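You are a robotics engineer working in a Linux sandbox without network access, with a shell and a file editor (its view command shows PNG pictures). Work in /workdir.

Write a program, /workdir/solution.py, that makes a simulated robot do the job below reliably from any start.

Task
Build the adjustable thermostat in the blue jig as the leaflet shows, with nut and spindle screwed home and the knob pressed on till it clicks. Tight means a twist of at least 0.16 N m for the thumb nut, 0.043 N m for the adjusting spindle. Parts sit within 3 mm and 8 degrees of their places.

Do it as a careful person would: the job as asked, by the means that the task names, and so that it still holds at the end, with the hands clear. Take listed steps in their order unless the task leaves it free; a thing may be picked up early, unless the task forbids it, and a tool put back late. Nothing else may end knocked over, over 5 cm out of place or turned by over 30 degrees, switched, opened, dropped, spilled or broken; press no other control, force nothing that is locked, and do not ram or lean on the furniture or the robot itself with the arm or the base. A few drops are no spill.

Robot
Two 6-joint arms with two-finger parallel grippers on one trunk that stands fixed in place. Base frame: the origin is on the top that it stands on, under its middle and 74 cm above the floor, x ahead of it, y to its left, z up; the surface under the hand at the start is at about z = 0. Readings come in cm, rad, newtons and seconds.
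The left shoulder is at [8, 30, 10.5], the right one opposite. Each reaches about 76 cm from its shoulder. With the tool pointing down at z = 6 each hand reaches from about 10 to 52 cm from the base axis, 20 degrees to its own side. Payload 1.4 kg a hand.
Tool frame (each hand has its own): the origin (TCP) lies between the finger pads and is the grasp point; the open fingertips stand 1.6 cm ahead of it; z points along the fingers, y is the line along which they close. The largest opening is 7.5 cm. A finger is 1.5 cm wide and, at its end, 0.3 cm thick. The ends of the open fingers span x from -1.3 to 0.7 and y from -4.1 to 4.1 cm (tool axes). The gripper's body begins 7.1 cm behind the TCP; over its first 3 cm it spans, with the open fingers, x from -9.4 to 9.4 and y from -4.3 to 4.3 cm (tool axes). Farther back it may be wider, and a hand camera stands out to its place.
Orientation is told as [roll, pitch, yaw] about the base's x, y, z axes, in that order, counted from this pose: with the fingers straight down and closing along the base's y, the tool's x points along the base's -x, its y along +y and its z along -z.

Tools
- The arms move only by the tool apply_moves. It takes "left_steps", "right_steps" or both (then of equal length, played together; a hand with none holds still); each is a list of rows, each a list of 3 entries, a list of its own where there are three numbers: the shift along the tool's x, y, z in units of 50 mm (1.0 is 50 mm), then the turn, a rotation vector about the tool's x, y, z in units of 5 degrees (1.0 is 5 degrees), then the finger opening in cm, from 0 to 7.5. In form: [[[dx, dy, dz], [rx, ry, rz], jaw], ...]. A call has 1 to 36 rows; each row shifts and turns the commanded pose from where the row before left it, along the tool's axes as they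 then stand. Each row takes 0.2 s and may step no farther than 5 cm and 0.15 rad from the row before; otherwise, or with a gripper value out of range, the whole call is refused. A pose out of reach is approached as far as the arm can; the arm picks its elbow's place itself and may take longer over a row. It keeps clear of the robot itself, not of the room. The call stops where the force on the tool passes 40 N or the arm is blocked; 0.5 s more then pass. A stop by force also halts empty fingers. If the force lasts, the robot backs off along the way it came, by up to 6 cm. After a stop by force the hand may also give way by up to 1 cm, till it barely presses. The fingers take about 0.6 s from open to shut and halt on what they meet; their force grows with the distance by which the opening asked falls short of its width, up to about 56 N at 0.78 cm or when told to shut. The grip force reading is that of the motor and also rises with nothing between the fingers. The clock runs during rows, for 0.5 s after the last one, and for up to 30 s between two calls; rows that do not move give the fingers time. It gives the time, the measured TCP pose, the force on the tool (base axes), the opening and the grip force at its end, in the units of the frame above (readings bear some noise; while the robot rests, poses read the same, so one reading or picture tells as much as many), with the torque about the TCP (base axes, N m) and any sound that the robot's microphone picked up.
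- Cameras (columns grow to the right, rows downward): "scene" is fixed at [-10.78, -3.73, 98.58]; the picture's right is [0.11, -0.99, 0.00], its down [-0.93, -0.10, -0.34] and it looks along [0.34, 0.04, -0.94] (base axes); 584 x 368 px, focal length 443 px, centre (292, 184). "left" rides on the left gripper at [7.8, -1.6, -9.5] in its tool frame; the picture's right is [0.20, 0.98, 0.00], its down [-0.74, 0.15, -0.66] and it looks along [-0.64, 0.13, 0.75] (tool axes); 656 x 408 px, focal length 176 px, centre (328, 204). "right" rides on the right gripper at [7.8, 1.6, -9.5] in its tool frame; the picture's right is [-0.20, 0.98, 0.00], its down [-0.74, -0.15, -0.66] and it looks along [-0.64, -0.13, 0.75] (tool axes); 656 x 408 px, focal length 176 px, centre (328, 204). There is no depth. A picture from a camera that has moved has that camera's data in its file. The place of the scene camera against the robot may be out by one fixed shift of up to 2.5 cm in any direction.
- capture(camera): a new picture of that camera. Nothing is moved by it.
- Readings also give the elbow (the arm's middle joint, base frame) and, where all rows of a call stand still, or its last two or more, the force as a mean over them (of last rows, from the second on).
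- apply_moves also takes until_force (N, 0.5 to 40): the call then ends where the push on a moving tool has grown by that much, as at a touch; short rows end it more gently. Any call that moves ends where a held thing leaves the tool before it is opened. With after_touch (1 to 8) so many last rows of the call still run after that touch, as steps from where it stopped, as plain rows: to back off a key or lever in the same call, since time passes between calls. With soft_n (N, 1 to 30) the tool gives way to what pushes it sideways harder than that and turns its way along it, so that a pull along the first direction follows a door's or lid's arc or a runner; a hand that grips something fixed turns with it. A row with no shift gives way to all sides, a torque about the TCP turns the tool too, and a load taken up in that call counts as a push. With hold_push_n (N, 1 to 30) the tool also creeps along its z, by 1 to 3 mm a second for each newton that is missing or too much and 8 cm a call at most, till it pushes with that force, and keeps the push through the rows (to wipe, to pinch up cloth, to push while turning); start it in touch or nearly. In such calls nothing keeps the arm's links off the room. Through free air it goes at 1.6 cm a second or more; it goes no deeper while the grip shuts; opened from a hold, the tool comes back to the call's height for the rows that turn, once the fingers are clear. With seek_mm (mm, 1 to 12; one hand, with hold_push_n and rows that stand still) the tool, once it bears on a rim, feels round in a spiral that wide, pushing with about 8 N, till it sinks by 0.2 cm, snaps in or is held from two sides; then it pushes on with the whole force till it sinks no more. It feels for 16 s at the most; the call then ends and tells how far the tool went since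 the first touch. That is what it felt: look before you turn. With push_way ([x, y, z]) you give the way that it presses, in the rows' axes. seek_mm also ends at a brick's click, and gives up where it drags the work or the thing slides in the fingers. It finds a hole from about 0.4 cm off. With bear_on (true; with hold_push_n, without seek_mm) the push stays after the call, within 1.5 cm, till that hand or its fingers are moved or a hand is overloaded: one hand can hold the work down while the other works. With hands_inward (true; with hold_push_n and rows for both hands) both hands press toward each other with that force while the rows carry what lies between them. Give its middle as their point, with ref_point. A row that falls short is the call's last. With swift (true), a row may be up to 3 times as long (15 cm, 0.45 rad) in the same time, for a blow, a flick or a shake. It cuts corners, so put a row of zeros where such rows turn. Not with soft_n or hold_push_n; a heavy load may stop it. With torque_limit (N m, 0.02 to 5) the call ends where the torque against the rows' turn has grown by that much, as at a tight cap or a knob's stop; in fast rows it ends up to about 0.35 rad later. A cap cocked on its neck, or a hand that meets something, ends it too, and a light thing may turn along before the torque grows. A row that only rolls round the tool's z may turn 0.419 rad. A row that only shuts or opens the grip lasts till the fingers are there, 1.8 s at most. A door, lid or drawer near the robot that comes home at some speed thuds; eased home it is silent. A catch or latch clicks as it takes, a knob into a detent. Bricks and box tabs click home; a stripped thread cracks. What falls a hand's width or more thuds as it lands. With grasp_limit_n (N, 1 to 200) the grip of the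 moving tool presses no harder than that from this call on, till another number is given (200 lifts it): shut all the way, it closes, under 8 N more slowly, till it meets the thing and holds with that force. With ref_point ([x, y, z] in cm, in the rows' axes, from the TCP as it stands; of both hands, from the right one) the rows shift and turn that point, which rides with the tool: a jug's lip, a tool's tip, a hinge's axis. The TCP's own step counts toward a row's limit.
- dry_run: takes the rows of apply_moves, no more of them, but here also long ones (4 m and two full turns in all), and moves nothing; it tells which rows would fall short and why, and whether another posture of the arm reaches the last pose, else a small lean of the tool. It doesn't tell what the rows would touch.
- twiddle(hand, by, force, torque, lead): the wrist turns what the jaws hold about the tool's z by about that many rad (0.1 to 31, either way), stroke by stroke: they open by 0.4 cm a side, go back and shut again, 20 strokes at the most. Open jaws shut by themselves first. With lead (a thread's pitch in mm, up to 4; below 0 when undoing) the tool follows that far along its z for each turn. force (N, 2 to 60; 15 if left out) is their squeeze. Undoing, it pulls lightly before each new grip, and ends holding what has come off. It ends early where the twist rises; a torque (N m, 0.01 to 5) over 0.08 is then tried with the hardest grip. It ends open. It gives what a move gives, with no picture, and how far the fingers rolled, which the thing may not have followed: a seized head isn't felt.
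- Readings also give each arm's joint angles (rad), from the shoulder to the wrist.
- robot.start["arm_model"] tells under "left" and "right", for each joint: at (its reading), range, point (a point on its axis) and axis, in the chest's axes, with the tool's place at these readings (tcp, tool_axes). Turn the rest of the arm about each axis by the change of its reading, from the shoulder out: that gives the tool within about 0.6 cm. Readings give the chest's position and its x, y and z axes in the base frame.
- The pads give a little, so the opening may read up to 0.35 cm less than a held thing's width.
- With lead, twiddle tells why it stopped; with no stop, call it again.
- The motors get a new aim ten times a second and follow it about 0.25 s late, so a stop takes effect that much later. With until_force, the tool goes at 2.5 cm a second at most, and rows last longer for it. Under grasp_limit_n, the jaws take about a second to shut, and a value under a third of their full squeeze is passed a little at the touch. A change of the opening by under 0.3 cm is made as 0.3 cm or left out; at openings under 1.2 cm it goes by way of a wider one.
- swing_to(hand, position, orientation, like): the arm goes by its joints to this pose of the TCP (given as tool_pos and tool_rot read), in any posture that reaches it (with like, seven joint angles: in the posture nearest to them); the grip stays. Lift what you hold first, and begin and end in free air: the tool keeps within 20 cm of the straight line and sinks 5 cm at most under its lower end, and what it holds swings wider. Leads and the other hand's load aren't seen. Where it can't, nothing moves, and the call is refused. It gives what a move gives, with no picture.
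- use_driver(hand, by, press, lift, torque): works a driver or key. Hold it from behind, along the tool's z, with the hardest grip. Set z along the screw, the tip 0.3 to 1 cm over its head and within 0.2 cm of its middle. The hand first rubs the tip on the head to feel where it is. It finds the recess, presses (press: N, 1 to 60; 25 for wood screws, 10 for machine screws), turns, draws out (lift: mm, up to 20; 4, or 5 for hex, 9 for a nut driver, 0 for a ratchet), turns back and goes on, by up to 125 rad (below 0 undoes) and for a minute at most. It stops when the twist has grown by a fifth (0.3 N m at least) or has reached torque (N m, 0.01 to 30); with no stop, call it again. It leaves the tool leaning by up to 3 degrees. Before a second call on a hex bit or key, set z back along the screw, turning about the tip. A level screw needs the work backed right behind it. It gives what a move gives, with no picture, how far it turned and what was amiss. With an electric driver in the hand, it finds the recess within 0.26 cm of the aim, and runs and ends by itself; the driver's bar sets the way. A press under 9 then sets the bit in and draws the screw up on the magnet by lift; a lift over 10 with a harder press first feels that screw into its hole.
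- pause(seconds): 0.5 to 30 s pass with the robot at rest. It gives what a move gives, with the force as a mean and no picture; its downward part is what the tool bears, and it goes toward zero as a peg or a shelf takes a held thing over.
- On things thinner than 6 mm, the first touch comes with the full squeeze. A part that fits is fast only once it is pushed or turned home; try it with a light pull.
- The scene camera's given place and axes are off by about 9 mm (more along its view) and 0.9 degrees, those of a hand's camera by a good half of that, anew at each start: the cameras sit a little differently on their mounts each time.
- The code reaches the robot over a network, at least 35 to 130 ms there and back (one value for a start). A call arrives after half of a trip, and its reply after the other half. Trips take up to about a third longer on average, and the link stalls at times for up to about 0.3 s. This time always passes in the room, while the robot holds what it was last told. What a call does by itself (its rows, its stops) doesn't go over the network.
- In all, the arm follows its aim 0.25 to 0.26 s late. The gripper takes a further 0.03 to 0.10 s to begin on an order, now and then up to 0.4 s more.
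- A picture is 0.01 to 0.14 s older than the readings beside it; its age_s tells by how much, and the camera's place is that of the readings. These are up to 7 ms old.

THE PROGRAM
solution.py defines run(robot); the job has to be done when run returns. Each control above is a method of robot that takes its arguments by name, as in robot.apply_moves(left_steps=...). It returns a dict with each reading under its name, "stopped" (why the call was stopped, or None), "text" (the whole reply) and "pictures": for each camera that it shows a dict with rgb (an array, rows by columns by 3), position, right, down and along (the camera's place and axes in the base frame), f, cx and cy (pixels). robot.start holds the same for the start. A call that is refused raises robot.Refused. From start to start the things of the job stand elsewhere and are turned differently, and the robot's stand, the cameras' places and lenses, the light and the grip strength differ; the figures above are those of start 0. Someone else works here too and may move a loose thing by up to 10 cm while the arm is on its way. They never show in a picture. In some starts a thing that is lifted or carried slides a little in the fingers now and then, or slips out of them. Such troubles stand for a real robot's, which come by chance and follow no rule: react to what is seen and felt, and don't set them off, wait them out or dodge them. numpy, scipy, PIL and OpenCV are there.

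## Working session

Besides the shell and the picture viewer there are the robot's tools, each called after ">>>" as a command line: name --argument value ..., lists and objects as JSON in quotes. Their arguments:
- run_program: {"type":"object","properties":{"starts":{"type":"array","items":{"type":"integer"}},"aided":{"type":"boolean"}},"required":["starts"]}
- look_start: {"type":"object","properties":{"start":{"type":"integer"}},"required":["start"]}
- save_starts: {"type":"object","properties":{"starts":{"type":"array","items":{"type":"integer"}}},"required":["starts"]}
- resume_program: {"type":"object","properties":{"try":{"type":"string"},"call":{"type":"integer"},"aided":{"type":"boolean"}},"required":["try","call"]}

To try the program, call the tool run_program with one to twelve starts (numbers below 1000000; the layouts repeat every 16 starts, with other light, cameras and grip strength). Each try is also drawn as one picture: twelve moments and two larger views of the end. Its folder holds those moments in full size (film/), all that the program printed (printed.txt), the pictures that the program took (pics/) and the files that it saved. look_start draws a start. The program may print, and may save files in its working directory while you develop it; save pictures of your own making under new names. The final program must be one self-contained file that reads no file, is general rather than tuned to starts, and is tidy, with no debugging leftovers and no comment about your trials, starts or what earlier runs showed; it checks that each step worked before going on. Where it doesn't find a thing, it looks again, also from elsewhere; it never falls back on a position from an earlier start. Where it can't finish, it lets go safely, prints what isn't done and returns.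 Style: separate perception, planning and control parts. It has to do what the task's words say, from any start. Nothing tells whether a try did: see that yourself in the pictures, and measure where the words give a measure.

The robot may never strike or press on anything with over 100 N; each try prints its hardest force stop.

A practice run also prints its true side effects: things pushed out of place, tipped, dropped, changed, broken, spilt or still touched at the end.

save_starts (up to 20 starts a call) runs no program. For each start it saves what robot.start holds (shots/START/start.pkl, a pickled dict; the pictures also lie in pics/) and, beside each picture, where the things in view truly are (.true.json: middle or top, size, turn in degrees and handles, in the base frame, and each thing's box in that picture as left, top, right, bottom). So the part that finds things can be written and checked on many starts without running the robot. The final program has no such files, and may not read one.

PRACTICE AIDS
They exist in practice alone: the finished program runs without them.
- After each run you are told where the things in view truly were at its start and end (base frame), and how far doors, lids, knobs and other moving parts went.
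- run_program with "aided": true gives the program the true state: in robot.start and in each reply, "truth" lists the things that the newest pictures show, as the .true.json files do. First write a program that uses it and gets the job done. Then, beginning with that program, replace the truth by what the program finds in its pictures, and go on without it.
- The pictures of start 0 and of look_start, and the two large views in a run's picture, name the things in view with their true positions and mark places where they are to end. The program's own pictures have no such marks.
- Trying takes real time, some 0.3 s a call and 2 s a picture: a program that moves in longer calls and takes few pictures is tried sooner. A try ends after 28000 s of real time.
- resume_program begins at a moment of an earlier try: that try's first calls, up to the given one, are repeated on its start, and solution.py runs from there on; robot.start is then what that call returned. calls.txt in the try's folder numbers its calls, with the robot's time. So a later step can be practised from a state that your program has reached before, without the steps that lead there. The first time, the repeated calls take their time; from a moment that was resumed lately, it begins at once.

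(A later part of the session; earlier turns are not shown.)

```bash
cd /workdir && ls -la && ls src runs
```

```text
total 152
drwxr-xr-x 10 agent agent  4096 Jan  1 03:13 .
drwxr-xr-x 22 root  root   4096 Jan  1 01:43 ..
drwxr-xr-x  2 agent agent  4096 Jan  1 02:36 __pycache__
-rw-r--r--  1 agent agent  3321 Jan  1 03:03 am.py
-rw-r--r--  1 agent agent   649 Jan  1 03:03 am_left.pkl
-rw-r--r--  1 agent agent   649 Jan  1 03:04 am_right.pkl
-rw-r--r--  1 agent agent 20254 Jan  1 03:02 ba.pkl
-rw-r--r--  1 agent agent  2576 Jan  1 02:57 ba.py
-rw-r--r--  1 agent agent   969 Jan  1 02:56 ba0.py
-rw-r--r--  1 agent agent  4609 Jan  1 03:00 ba1.py
-rw-r--r--  1 agent agent   244 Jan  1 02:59 bav.py
-rw-r--r--  1 agent agent 12922 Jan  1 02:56 cams0.pkl
-rw-r--r--  1 agent agent  4244 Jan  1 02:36 dev.py
-rw-r--r--  1 agent agent  5923 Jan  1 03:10 fb.pkl
-rw-r--r--  1 agent agent  4293 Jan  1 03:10 fb.py
drwxr-xr-x  3 agent agent  4096 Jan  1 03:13 old
drwxr-xr-x  2 agent agent  4096 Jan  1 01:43 pics
-rw-r--r--  1 agent agent  3908 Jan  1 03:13 pm.py
drwxr-xr-x  9 agent agent  4096 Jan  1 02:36 runs
drwxr-xr-x 18 agent agent  4096 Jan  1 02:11 shots
-rw-r--r--  1 agent agent  1462 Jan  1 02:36 solution.py
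drwxr-xr-x  2 agent agent  4096 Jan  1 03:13 src
drwxr-xr-x  3 agent agent  4096 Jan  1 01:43 start0
-rw-r--r--  1 agent agent  3262 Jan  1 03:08 t9.pkl
drwxr-xr-x  2 agent agent  4096 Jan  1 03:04 v
-rwxr-xr-x  1 agent agent   871 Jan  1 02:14 vw.py
runs:
002_start1
003_start0
004_start0
005_start0
006_start0
007_start0
008_start0

src:
a_geometry.py
b_models.py
c_fit.py
```

```bash
cd /workdir && cat src/a_geometry.py && cat src/b_models.py
```

```text
"""Builds the adjustable thermostat in the blue jig.

Lengths are in cm, angles in rad, forces in N.  The file has four parts:
geometry (poses and solid models), perception (finding and measuring things in
pictures), control (moving the soft arms exactly) and planning (what to do).
"""
import functools
import itertools

import cv2
import numpy as np
from scipy.spatial import cKDTree
from scipy.spatial.transform import Rotation

# =============================================================================
# Geometry: poses
# =============================================================================

UP = np.array([0.0, 0.0, 1.0])
TOOL_DOWN = np.diag([-1.0, 1.0, -1.0])


def unit(v):
    v = np.asarray(v, float)
    return v / np.maximum(np.linalg.norm(v, axis=-1, keepdims=True), 1e-12)


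def turn(vector):
    """Rotation matrix of a rotation vector."""
    return cv2.Rodrigues(np.asarray(vector, float))[0]


def turn_of(matrix):
    """Rotation vector of a rotation matrix."""
    return Rotation.from_matrix(matrix).as_rotvec()


def pose(place=(0, 0, 0), rotation=None):
    """4x4 pose from a place and a rotation matrix, rotation vector or yaw."""
    result = np.eye(4)
    result[:3, 3] = place
    if rotation is not None:
        rotation = np.asarray(rotation, float)
        if rotation.ndim == 0:
            rotation = rotation * UP
        result[:3, :3] = rotation if rotation.ndim == 2 else turn(rotation)
    return result


def inverse(t):
    return pose(-t[:3, :3].T @ t[:3, 3], t[:3, :3].T)


def carry(t, points):
    return np.asarray(points, float) @ t[:3, :3].T + t[:3, 3]


def twist_between(a, b):
    """Shift and turn, in the axes of a, that lead from pose a to pose b."""
    step = inverse(a) @ b
    return np.r_[step[:3, 3], turn_of(step[:3, :3])]


def yaw_of(t):
    return np.arctan2(t[1, 0], t[0, 0])


def tilt_of(t):
    return np.arccos(np.clip(t[2, 2], -1, 1))


def wrap(angle, period=2 * np.pi):
    return (angle + period / 2) % period - period / 2


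# =============================================================================
# Geometry: solid models
# =============================================================================

class Prism:
    """A convex piece along z, with holes that reach down from its top."""
    SIDES = 16

    def __init__(self, low, high, paint=None, holes=(), corners=None, centre=None, radii=None):
        self.low, self.high, self.paint, self.holes = low, high, paint, holes
        self.corners = None if corners is None else np.array(corners, float)
        self.centre = None if centre is None else np.array(centre, float)
        self.radii = radii

    def slope(self):
        return (self.radii[0] - self.radii[1]) / (self.high - self.low)

    def planes(self, as_hole=False):
        """Rows (normal, offset) with normal . p <= offset inside."""
        rows = [[0, 0, 1, self.high], [0, 0, -1, -self.low]]
        if self.corners is not None:
            for a, b in zip(self.corners, np.roll(self.corners, -1, 0)):
                normal = unit([b[1] - a[1], a[0] - b[0]])
                rows.append([*normal, 0, normal @ a])
            return np.array(rows)
        shrink = 1.0 if as_hole else np.cos(np.pi / self.SIDES)
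        for angle in np.arange(self.SIDES) * 2 * np.pi / self.SIDES:
            normal = np.array([np.cos(angle), np.sin(angle)])
            slope = self.slope() * shrink
            rows.append([*normal, slope, normal @ self.centre + self.radii[0] * shrink + slope * self.low])
        return np.array(rows)

    def edges(self, step, as_hole=False):
        """Rows (point, tangent, normal of one face, normal of the other)."""
        rows = []
        side = -1.0 if as_hole else 1.0

        def shares(length):
            count = max(2, int(length / step + 0.637))
            return (np.arange(count) + 0.5) / count

        def add(points, tangent, first, second):
            rows.append(np.hstack(np.broadcast_arrays(points, tangent, first, second)))

        for level, (z, cap) in enumerate(((self.low, -UP), (self.high, UP))):
            if self.corners is None:
                angle = 2 * np.pi * shares(2 * np.pi * self.radii[level])
                out = np.c_[np.cos(angle), np.sin(angle), 0 * angle]
                add(np.r_[self.centre, z] + self.radii[level] * out, np.cross(UP, out), cap,
                    side * unit(out + self.slope() * UP))
                continue
            for a, b in zip(self.corners, np.roll(self.corners, -1, 0)):
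                along = np.r_[b - a, 0]
                add(np.r_[a, z] + shares(np.linalg.norm(along))[:, None] * along, unit(along), cap,
                    side * np.cross(unit(along), UP))
        if self.corners is not None:
            normals = side * self.planes()[2:, :3]
            height = self.high - self.low
            for i, corner in enumerate(self.corners):
                add(np.r_[corner, self.low] + shares(height)[:, None] * height * UP, UP, normals[i], normals[i - 1])
        return np.vstack(rows)

    def outline(self, eye, step):
        """Points, tangents and normals on the two lines where a round side turns away from the eye."""
        count = max(1, int((self.high - self.low) / step + 0.637))
        share = (np.arange(count) + 0.5) / count
        z = self.low + share * (self.high - self.low)
        radius = self.radii[0] + share * (self.radii[1] - self.radii[0])
        towards = eye[:2] - self.centre
        cosine = (radius[0] - self.slope() * (eye[2] - z[0])) / max(np.linalg.norm(towards), 1e-6)
        if abs(cosine) >= 1:
            return np.zeros((0, 9))
        rows = []
        for angle in np.arctan2(towards[1], towards[0]) + np.array([1, -1]) * np.arccos(cosine):
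            out = np.array([np.cos(angle), np.sin(angle), 0])
            points = np.r_[self.centre, 0] + radius[:, None] * out + z[:, None] * UP
            rows.append(np.hstack(np.broadcast_arrays(points, unit(UP - self.slope() * out),
                                                      unit(out + self.slope() * UP))))
        return np.vstack(rows)


class Hull:
    """A convex piece given by its corners and its faces (lists of corner numbers)."""
    holes, radii = (), None

    def __init__(self, corners, faces, paint=None):
        self.corners, self.faces, self.paint = np.array(corners, float), faces, paint

    def planes(self):
        rows = []
        for face in self.faces:
            points = self.corners[list(face)]
            normal = np.linalg.svd(points - points.mean(0))[2][2]
            normal *= np.sign(normal @ (points.mean(0) - self.corners.mean(0)))
            rows.append([*normal, (points @ normal).min()])
        return np.array(rows)

    def edges(self, step):
        rows, normals = [], self.planes()[:, :3]
        for i, j in itertools.combinations(range(len(self.faces)), 2):
            shared = sorted(set(self.faces[i]) & set(self.faces[j]))
            if len(shared) == 2:
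                a, b = self.corners[shared]
                count = max(2, int(np.linalg.norm(b - a) / step + 0.637))
                points = a + ((np.arange(count) + 0.5) / count)[:, None] * (b - a)
                rows.append(np.hstack(np.broadcast_arrays(points, unit(b - a), normals[i], normals[j])))
        return np.vstack(rows)


def block(x0, x1, y0, y1, low, high, paint=None, holes=()):
    return Prism(low, high, paint, holes, corners=[(x0, y0), (x1, y0), (x1, y1), (x0, y1)])


def square(x, y, half, low, high, paint=None, holes=()):
    return block(x - half, x + half, y - half, y + half, low, high, paint, holes)


def disc(x, y, radius, low, high, paint=None, holes=(), top=None):
    return Prism(low, high, paint, holes, centre=(x, y), radii=(radius, radius if top is None else top))


def taper(x0, x1, half0, half1, low, high, paint=None):
    return Prism(low, high, paint, corners=[(x0, -half0), (x1, -half1), (x1, half1), (x0, half0)])


def ray_span(planes, eye, rays):
    """Where rays from the eye enter and leave a convex piece, in ray lengths."""
    speed = rays @ planes[:, :3].T
    speed[np.abs(speed) < 1e-9] = 1e-9
    at = (planes[:, 3] - planes[:, :3] @ eye) / speed
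    return np.where(speed < 0, at, -np.inf).max(1), np.where(speed > 0, at, np.inf).min(1)


class Shape:
    """A rigid thing made of convex pieces: gives its edges and what rays hit."""

    def __init__(self, pieces, step=0.08):
        self.pieces, self.step = pieces, step
        self.planes = [piece.planes() for piece in pieces]
        self.hole_planes = [[hole.planes(True) for hole in piece.holes] for piece in pieces]
        for holes in itertools.chain(*self.hole_planes):
            holes[:2, 3] += 1e-3
        rows, self.balls = [], []
        for piece in pieces:
            own = piece.edges(step)
            middle = (own[:, :3].min(0) + own[:, :3].max(0)) / 2
            self.balls.append((middle, np.linalg.norm(own[:, :3] - middle, axis=1).max() + step))
            rows.append(np.vstack([own] + [hole.edges(step, True) for hole in piece.holes]))
        self.edges = np.vstack(rows)
        self.edges = self.edges[self._real_edges(self.edges)]
        self.box = np.array([self.edges[:, :3].min(0), self.edges[:, :3].max(0)])
        self.middle = self.box.mean(0)
        self.radius = np.linalg.norm(self.edges[:, :3] - self.middle, axis=1).max()

    def contains(self, points, margin=0.0):
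        def within(planes, slack):
            return (points @ planes[:, :3].T <= planes[:, 3] + slack).all(1)
        result = np.zeros(len(points), bool)
        for planes, holes in zip(self.planes, self.hole_planes):
            inside = within(planes, margin)
            for hole in holes:
                inside &= ~within(hole, -margin)
            result |= inside
        return result

    def _real_edges(self, rows):
        """Drops the edges along which two pieces join flush."""
        point, first, second = rows[:, :3], rows[:, 6:9], rows[:, 9:12]
        beside_first = self.contains(point + 0.04 * first - 0.04 * second)
        beside_second = self.contains(point - 0.04 * first + 0.04 * second)
        beyond = self.contains(point + 0.04 * first + 0.04 * second)
        return ~(beside_first ^ beside_second) | (beyond & ~(beside_first & beside_second))

    def cast(self, eye, rays):
        """Distance along each unit ray to the first hit (inf: none), and the piece hit."""
        nearest, which = np.full(len(rays), np.inf), np.full(len(rays), -1)
        for number, (middle, radius) in enumerate(self.balls):
            towards = middle - eye
            near = np.flatnonzero((rays @ towards) ** 2 > towards @ towards - radius ** 2)
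            if not len(near):
                continue
            enter, leave = ray_span(self.planes[number], eye, rays[near])
            for hole in self.hole_planes[number]:
                hole_in, hole_out = ray_span(hole, eye, rays[near])
                enter = np.where((hole_in <= enter) & (enter < hole_out), hole_out, enter)
            hit = (enter < leave) & (enter > 0) & (enter < nearest[near])
            nearest[near[hit]], which[near[hit]] = enter[hit], number
        return nearest, which

    def contour(self, eye):
        """Edge samples that face the eye: rows (point, tangent, outward normal), and whether
        each lies on the outline (True) or on a crease between two visible faces."""
        towards = eye - self.edges[:, :3]
        first = (towards * self.edges[:, 6:9]).sum(1) > 0
        second = (towards * self.edges[:, 9:12]).sum(1) > 0
        shown = first | second
        hidden_face = np.where(first[:, None], self.edges[:, 9:12], self.edges[:, 6:9])
        sides = [piece.outline(eye, self.step) for piece in self.pieces if piece.radii is not None]
        rows = np.vstack([np.c_[self.edges[:, :6], hidden_face][shown]] + sides)
        return rows, np.r_[(first ^ second)[shown], np.ones(len(rows) - shown.sum(), bool)]

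    def distance(self, points, within):
        """A lower bound of each point's distance from the solid; holes count as filled."""
        result = np.full(len(points), float(within))
        for planes, (middle, radius) in zip(self.planes, self.balls):
            near = np.flatnonzero(((points - middle) ** 2).sum(1) < (radius + within) ** 2)
            if len(near):
                lengths = np.linalg.norm(planes[:, :3], axis=1)
                result[near] = np.minimum(result[near], ((points[near] @ planes[:, :3].T - planes[:, 3]) / lengths).max(1))
        return result
from a_geometry import *
# =============================================================================
# Geometry: the kit and the hand
# =============================================================================
# The fixtures' x runs to the robot's right, their y away from it.  A part's z
# is its axis in the finished thermostat, and its x points from stud to post.

PLATE = 0.12          # thickness of the three blades
SPACER = 0.62         # height of a ceramic spacer
JIG_FLOOR = 1.9       # height of the pocket's floor
STUD_X, STUD_TOP, PAD_TOP, POST_TOP = -2.1, 4.2, 0.5, 2.76
CUP_X, CUP_TOP, BUSH_X, BUSH_TOP = 4.1, 0.7, 2.8, 0.7
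BOARD_TOP, PEG_SEAT, RAIL_TOP, RACK_FLOOR = 1.6, 2.4, 1.4, 0.48
BOARD_PEGS = ((-4.4, -6.0), (0.0, -6.0), (4.4, -6.0), (-4.4, -1.2), (4.4, -1.2))
SPINDLE_HOLE = (4.4, 3.6)
TIP, TIP_NEAR, TIP_FAR = 1.6, 0.74, -0.5      # the finger's end, in the tool frame


def screws(x, y, z):
    return [disc(side * x, y, 0.345, z, z + 0.04, "screw") for side in (1, -1)]


def peg(x, y, seat, spigot):
    return [disc(x, y, seat, BOARD_TOP, PEG_SEAT, "green"), disc(x, y, spigot, PEG_SEAT, 2.66, "green")]


def blade(paint, hole, arm, tail=None):
    """Only the top face of a blade shows clearly in pictures, so the model is thinner than the blade."""
    low = PLATE - 0.03
    pieces = [square(0, 0, 0.9, low, PLATE, paint, [square(0, 0, hole, low, PLATE)]), taper(0.9, *arm, low, PLATE, paint)]
    return pieces + ([taper(-3.0, -0.9, tail, tail, low, PLATE, paint)] if tail else [])


def annulus(paint, radius, bore, height):
    return [disc(0, 0, radius, 0, height, paint, [disc(0, 0, bore, 0, height)])]


def finger(side):
    """One finger; y counts from its pad.  Sections are (z, near x, far x, inner y, outer y)."""
    sections = ((TIP, TIP_NEAR, TIP_FAR, 0.0, 0.217), (-1.3, 0.905, -2.83, 0.04, 0.63),
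                (-5.47, 0.955, -6.47, 0.29, 2.32), (-6.1, 0.95, -8.0, 0.36, 2.38))
    rings = [[(near, side * inner, z), (far, side * inner, z), (far, side * outer, z), (near, side * outer, z)]
             for z, near, far, inner, outer in sections]
    faces = [(0, 1, 2, 3), (4, 5, 6, 7), (0, 1, 5, 4), (1, 2, 6, 5), (2, 3, 7, 6), (3, 0, 4, 7)]
    return Shape([Hull(a + b, faces, "hand") for a, b in zip(rings, rings[1:])], 0.15)


SHAPES = {name: Shape(pieces, step) for name, step, pieces in (
    ("jig", 0.12, [block(-6.3, 6.3, -2.6, 2.6, 0, 2.19, "blue", [block(-3.765, 3.765, -1.16, 1.16, JIG_FLOOR, 2.19)]),
                   disc(-4.3, -1.9, 0.49, 2.19, 2.21, "white"), *screws(5.41, 0, 2.19)]),
    ("board", 0.15, [block(-6.6, 6.6, -8.2, 8.2, 0, BOARD_TOP, "green",
                           [square(-4.4, 3.6, 0.475, 0.6, BOARD_TOP), disc(*SPINDLE_HOLE, 0.345, 0.6, BOARD_TOP),
                            disc(0, -1.1, 0.26, 0.9, BOARD_TOP)]),
                     *(piece for place in BOARD_PEGS[:3] for piece in peg(*place, 0.845, 0.565)),
                     *peg(*BOARD_PEGS[3], 0.5, 0.23), *peg(*BOARD_PEGS[4], 0.7, 0.25), *screws(5.6, 7.22, BOARD_TOP)]),
    ("rack", 0.15, [block(-4.4, 4.4, -8.8, 8.8, 0, RACK_FLOOR, "green"), *screws(3.6, 0, RACK_FLOOR),
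                    *(block(x - 0.2, x + 0.2, -8.6, 8.6, RACK_FLOOR, RAIL_TOP - 0.02, "green") for x in (-1.5, 1.5))]),
    ("bracket", 0.08, [block(-3.7, 3.7, -1.1, 1.1, 0, 0.29, "steel"), block(-3.2, 0.58, -1.0, 1.0, 0.29, PAD_TOP, "steel"),
                       square(STUD_X, 0, 0.245, PAD_TOP, 2.9, "steel"), disc(STUD_X, 0, 0.25, 2.9, 4.02, "steel"),
                       disc(STUD_X, 0, 0.25, 4.02, STUD_TOP - 0.03, "steel", top=0.15),
                       block(2.96, 3.65, -0.6, 0.6, 0.29, POST_TOP, "steel"), disc(3.3, 0, 0.2, POST_TOP, 3.29, "steel"),
                       disc(3.3, 0, 0.2, 3.29, 3.44, "steel", top=0.11)]),
    ("bimetal", 0.08, blade("zinc", 0.3, (4.6, 0.65, 0.55))
     + [disc(CUP_X, 0, 0.4, PLATE, CUP_TOP, "zinc", [disc(CUP_X, 0, 0.28, 0.2, CUP_TOP)])]),
    ("copper", 0.08, blade("copper", 0.473, (3.5, 0.455, 0.352), 0.325) + [disc(3.1, 0, 0.2, PLATE, 0.39, "steel")]),
    ("brass", 0.08, blade("brass", 0.473, (4.4, 0.455, 0.26), 0.405)),
    ("bridge", 0.08, [block(-1.0, 6.0, -0.9, 0.9, 0, 0.19, "steel",
                            [square(0, 0, 0.3, 0, 0.19), disc(5.4, 0, 0.25, 0, 0.19), disc(BUSH_X, 0, 0.33, 0, 0.19)]),
                      disc(BUSH_X, 0, 0.65, 0.19, BUSH_TOP, "brass", [disc(BUSH_X, 0, 0.41, 0.19, BUSH_TOP)])]),
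    ("spacer", 0.08, annulus("white", 1.105, 0.665, SPACER)),
    ("washer", 0.06, annulus("steel", 0.705, 0.32, 0.17)),
    ("ring", 0.08, annulus("red", 1.21, 0.39, 0.42)),
    ("nut", 0.08, annulus("brass", 1.2, 0.33, 1.2)),
    ("pin", 0.05, [disc(0, 0, 0.198, 0, 1.27, "white")]),
    ("tube", 0.06, [square(0, 0, 0.425, 0, 2.08, "white", [square(0, 0, 0.286, 0, 2.08)])]),
    ("knob", 0.08, [disc(0, 0, 1.28, 0, 1.4, "black"), disc(0, 0, 1.28, 1.4, 1.7, "black", top=1.06)]),
    ("spindle", 0.08, [disc(0, 0, 0.28, 0, 1.0, "steel"), disc(0, 0, 0.5, 1.0, 2.0, "steel"),
                       disc(0, 0, 0.9, 2.0, 3.0, "steel"), disc(0, 0, 0.3, 3.0, 4.5, "steel"),
                       disc(0, 0, 0.3, 4.5, 4.68, "steel", top=0.15)]),
    ("palm", 2.0, [block(-9.6, 1.0, -6.3, 6.3, -7.6, -6.1, "hand"), block(-9.4, 0.4, -4.7, 4.7, -10.2, -7.6, "hand"),
                   disc(-4.5, 0, 3.3, -20.0, -10.2, "hand")]),
    ("stalk", 2.0, [block(-2.0, 9.6, -3.0, 3.0, -13.0, -8.6, "hand")]),
    ("link", 3.0, [disc(0, 0, 4.2, -3.0, 30.0, "hand")]),
    ("foot", 3.0, [block(-5.0, 6.0, -5.5, 5.5, 0, 14.0, "hand")]),
    ("trunk", 3.0, [disc(0, 0, 5.0, 0, 4.5, "hand"), disc(0, 0, 4.0, 4.5, 60.0, "hand")]),
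)}
FINGERS = (finger(1), finger(-1))
ROUND = ("spacer", "washer", "ring", "nut", "pin", "knob", "spindle")
```

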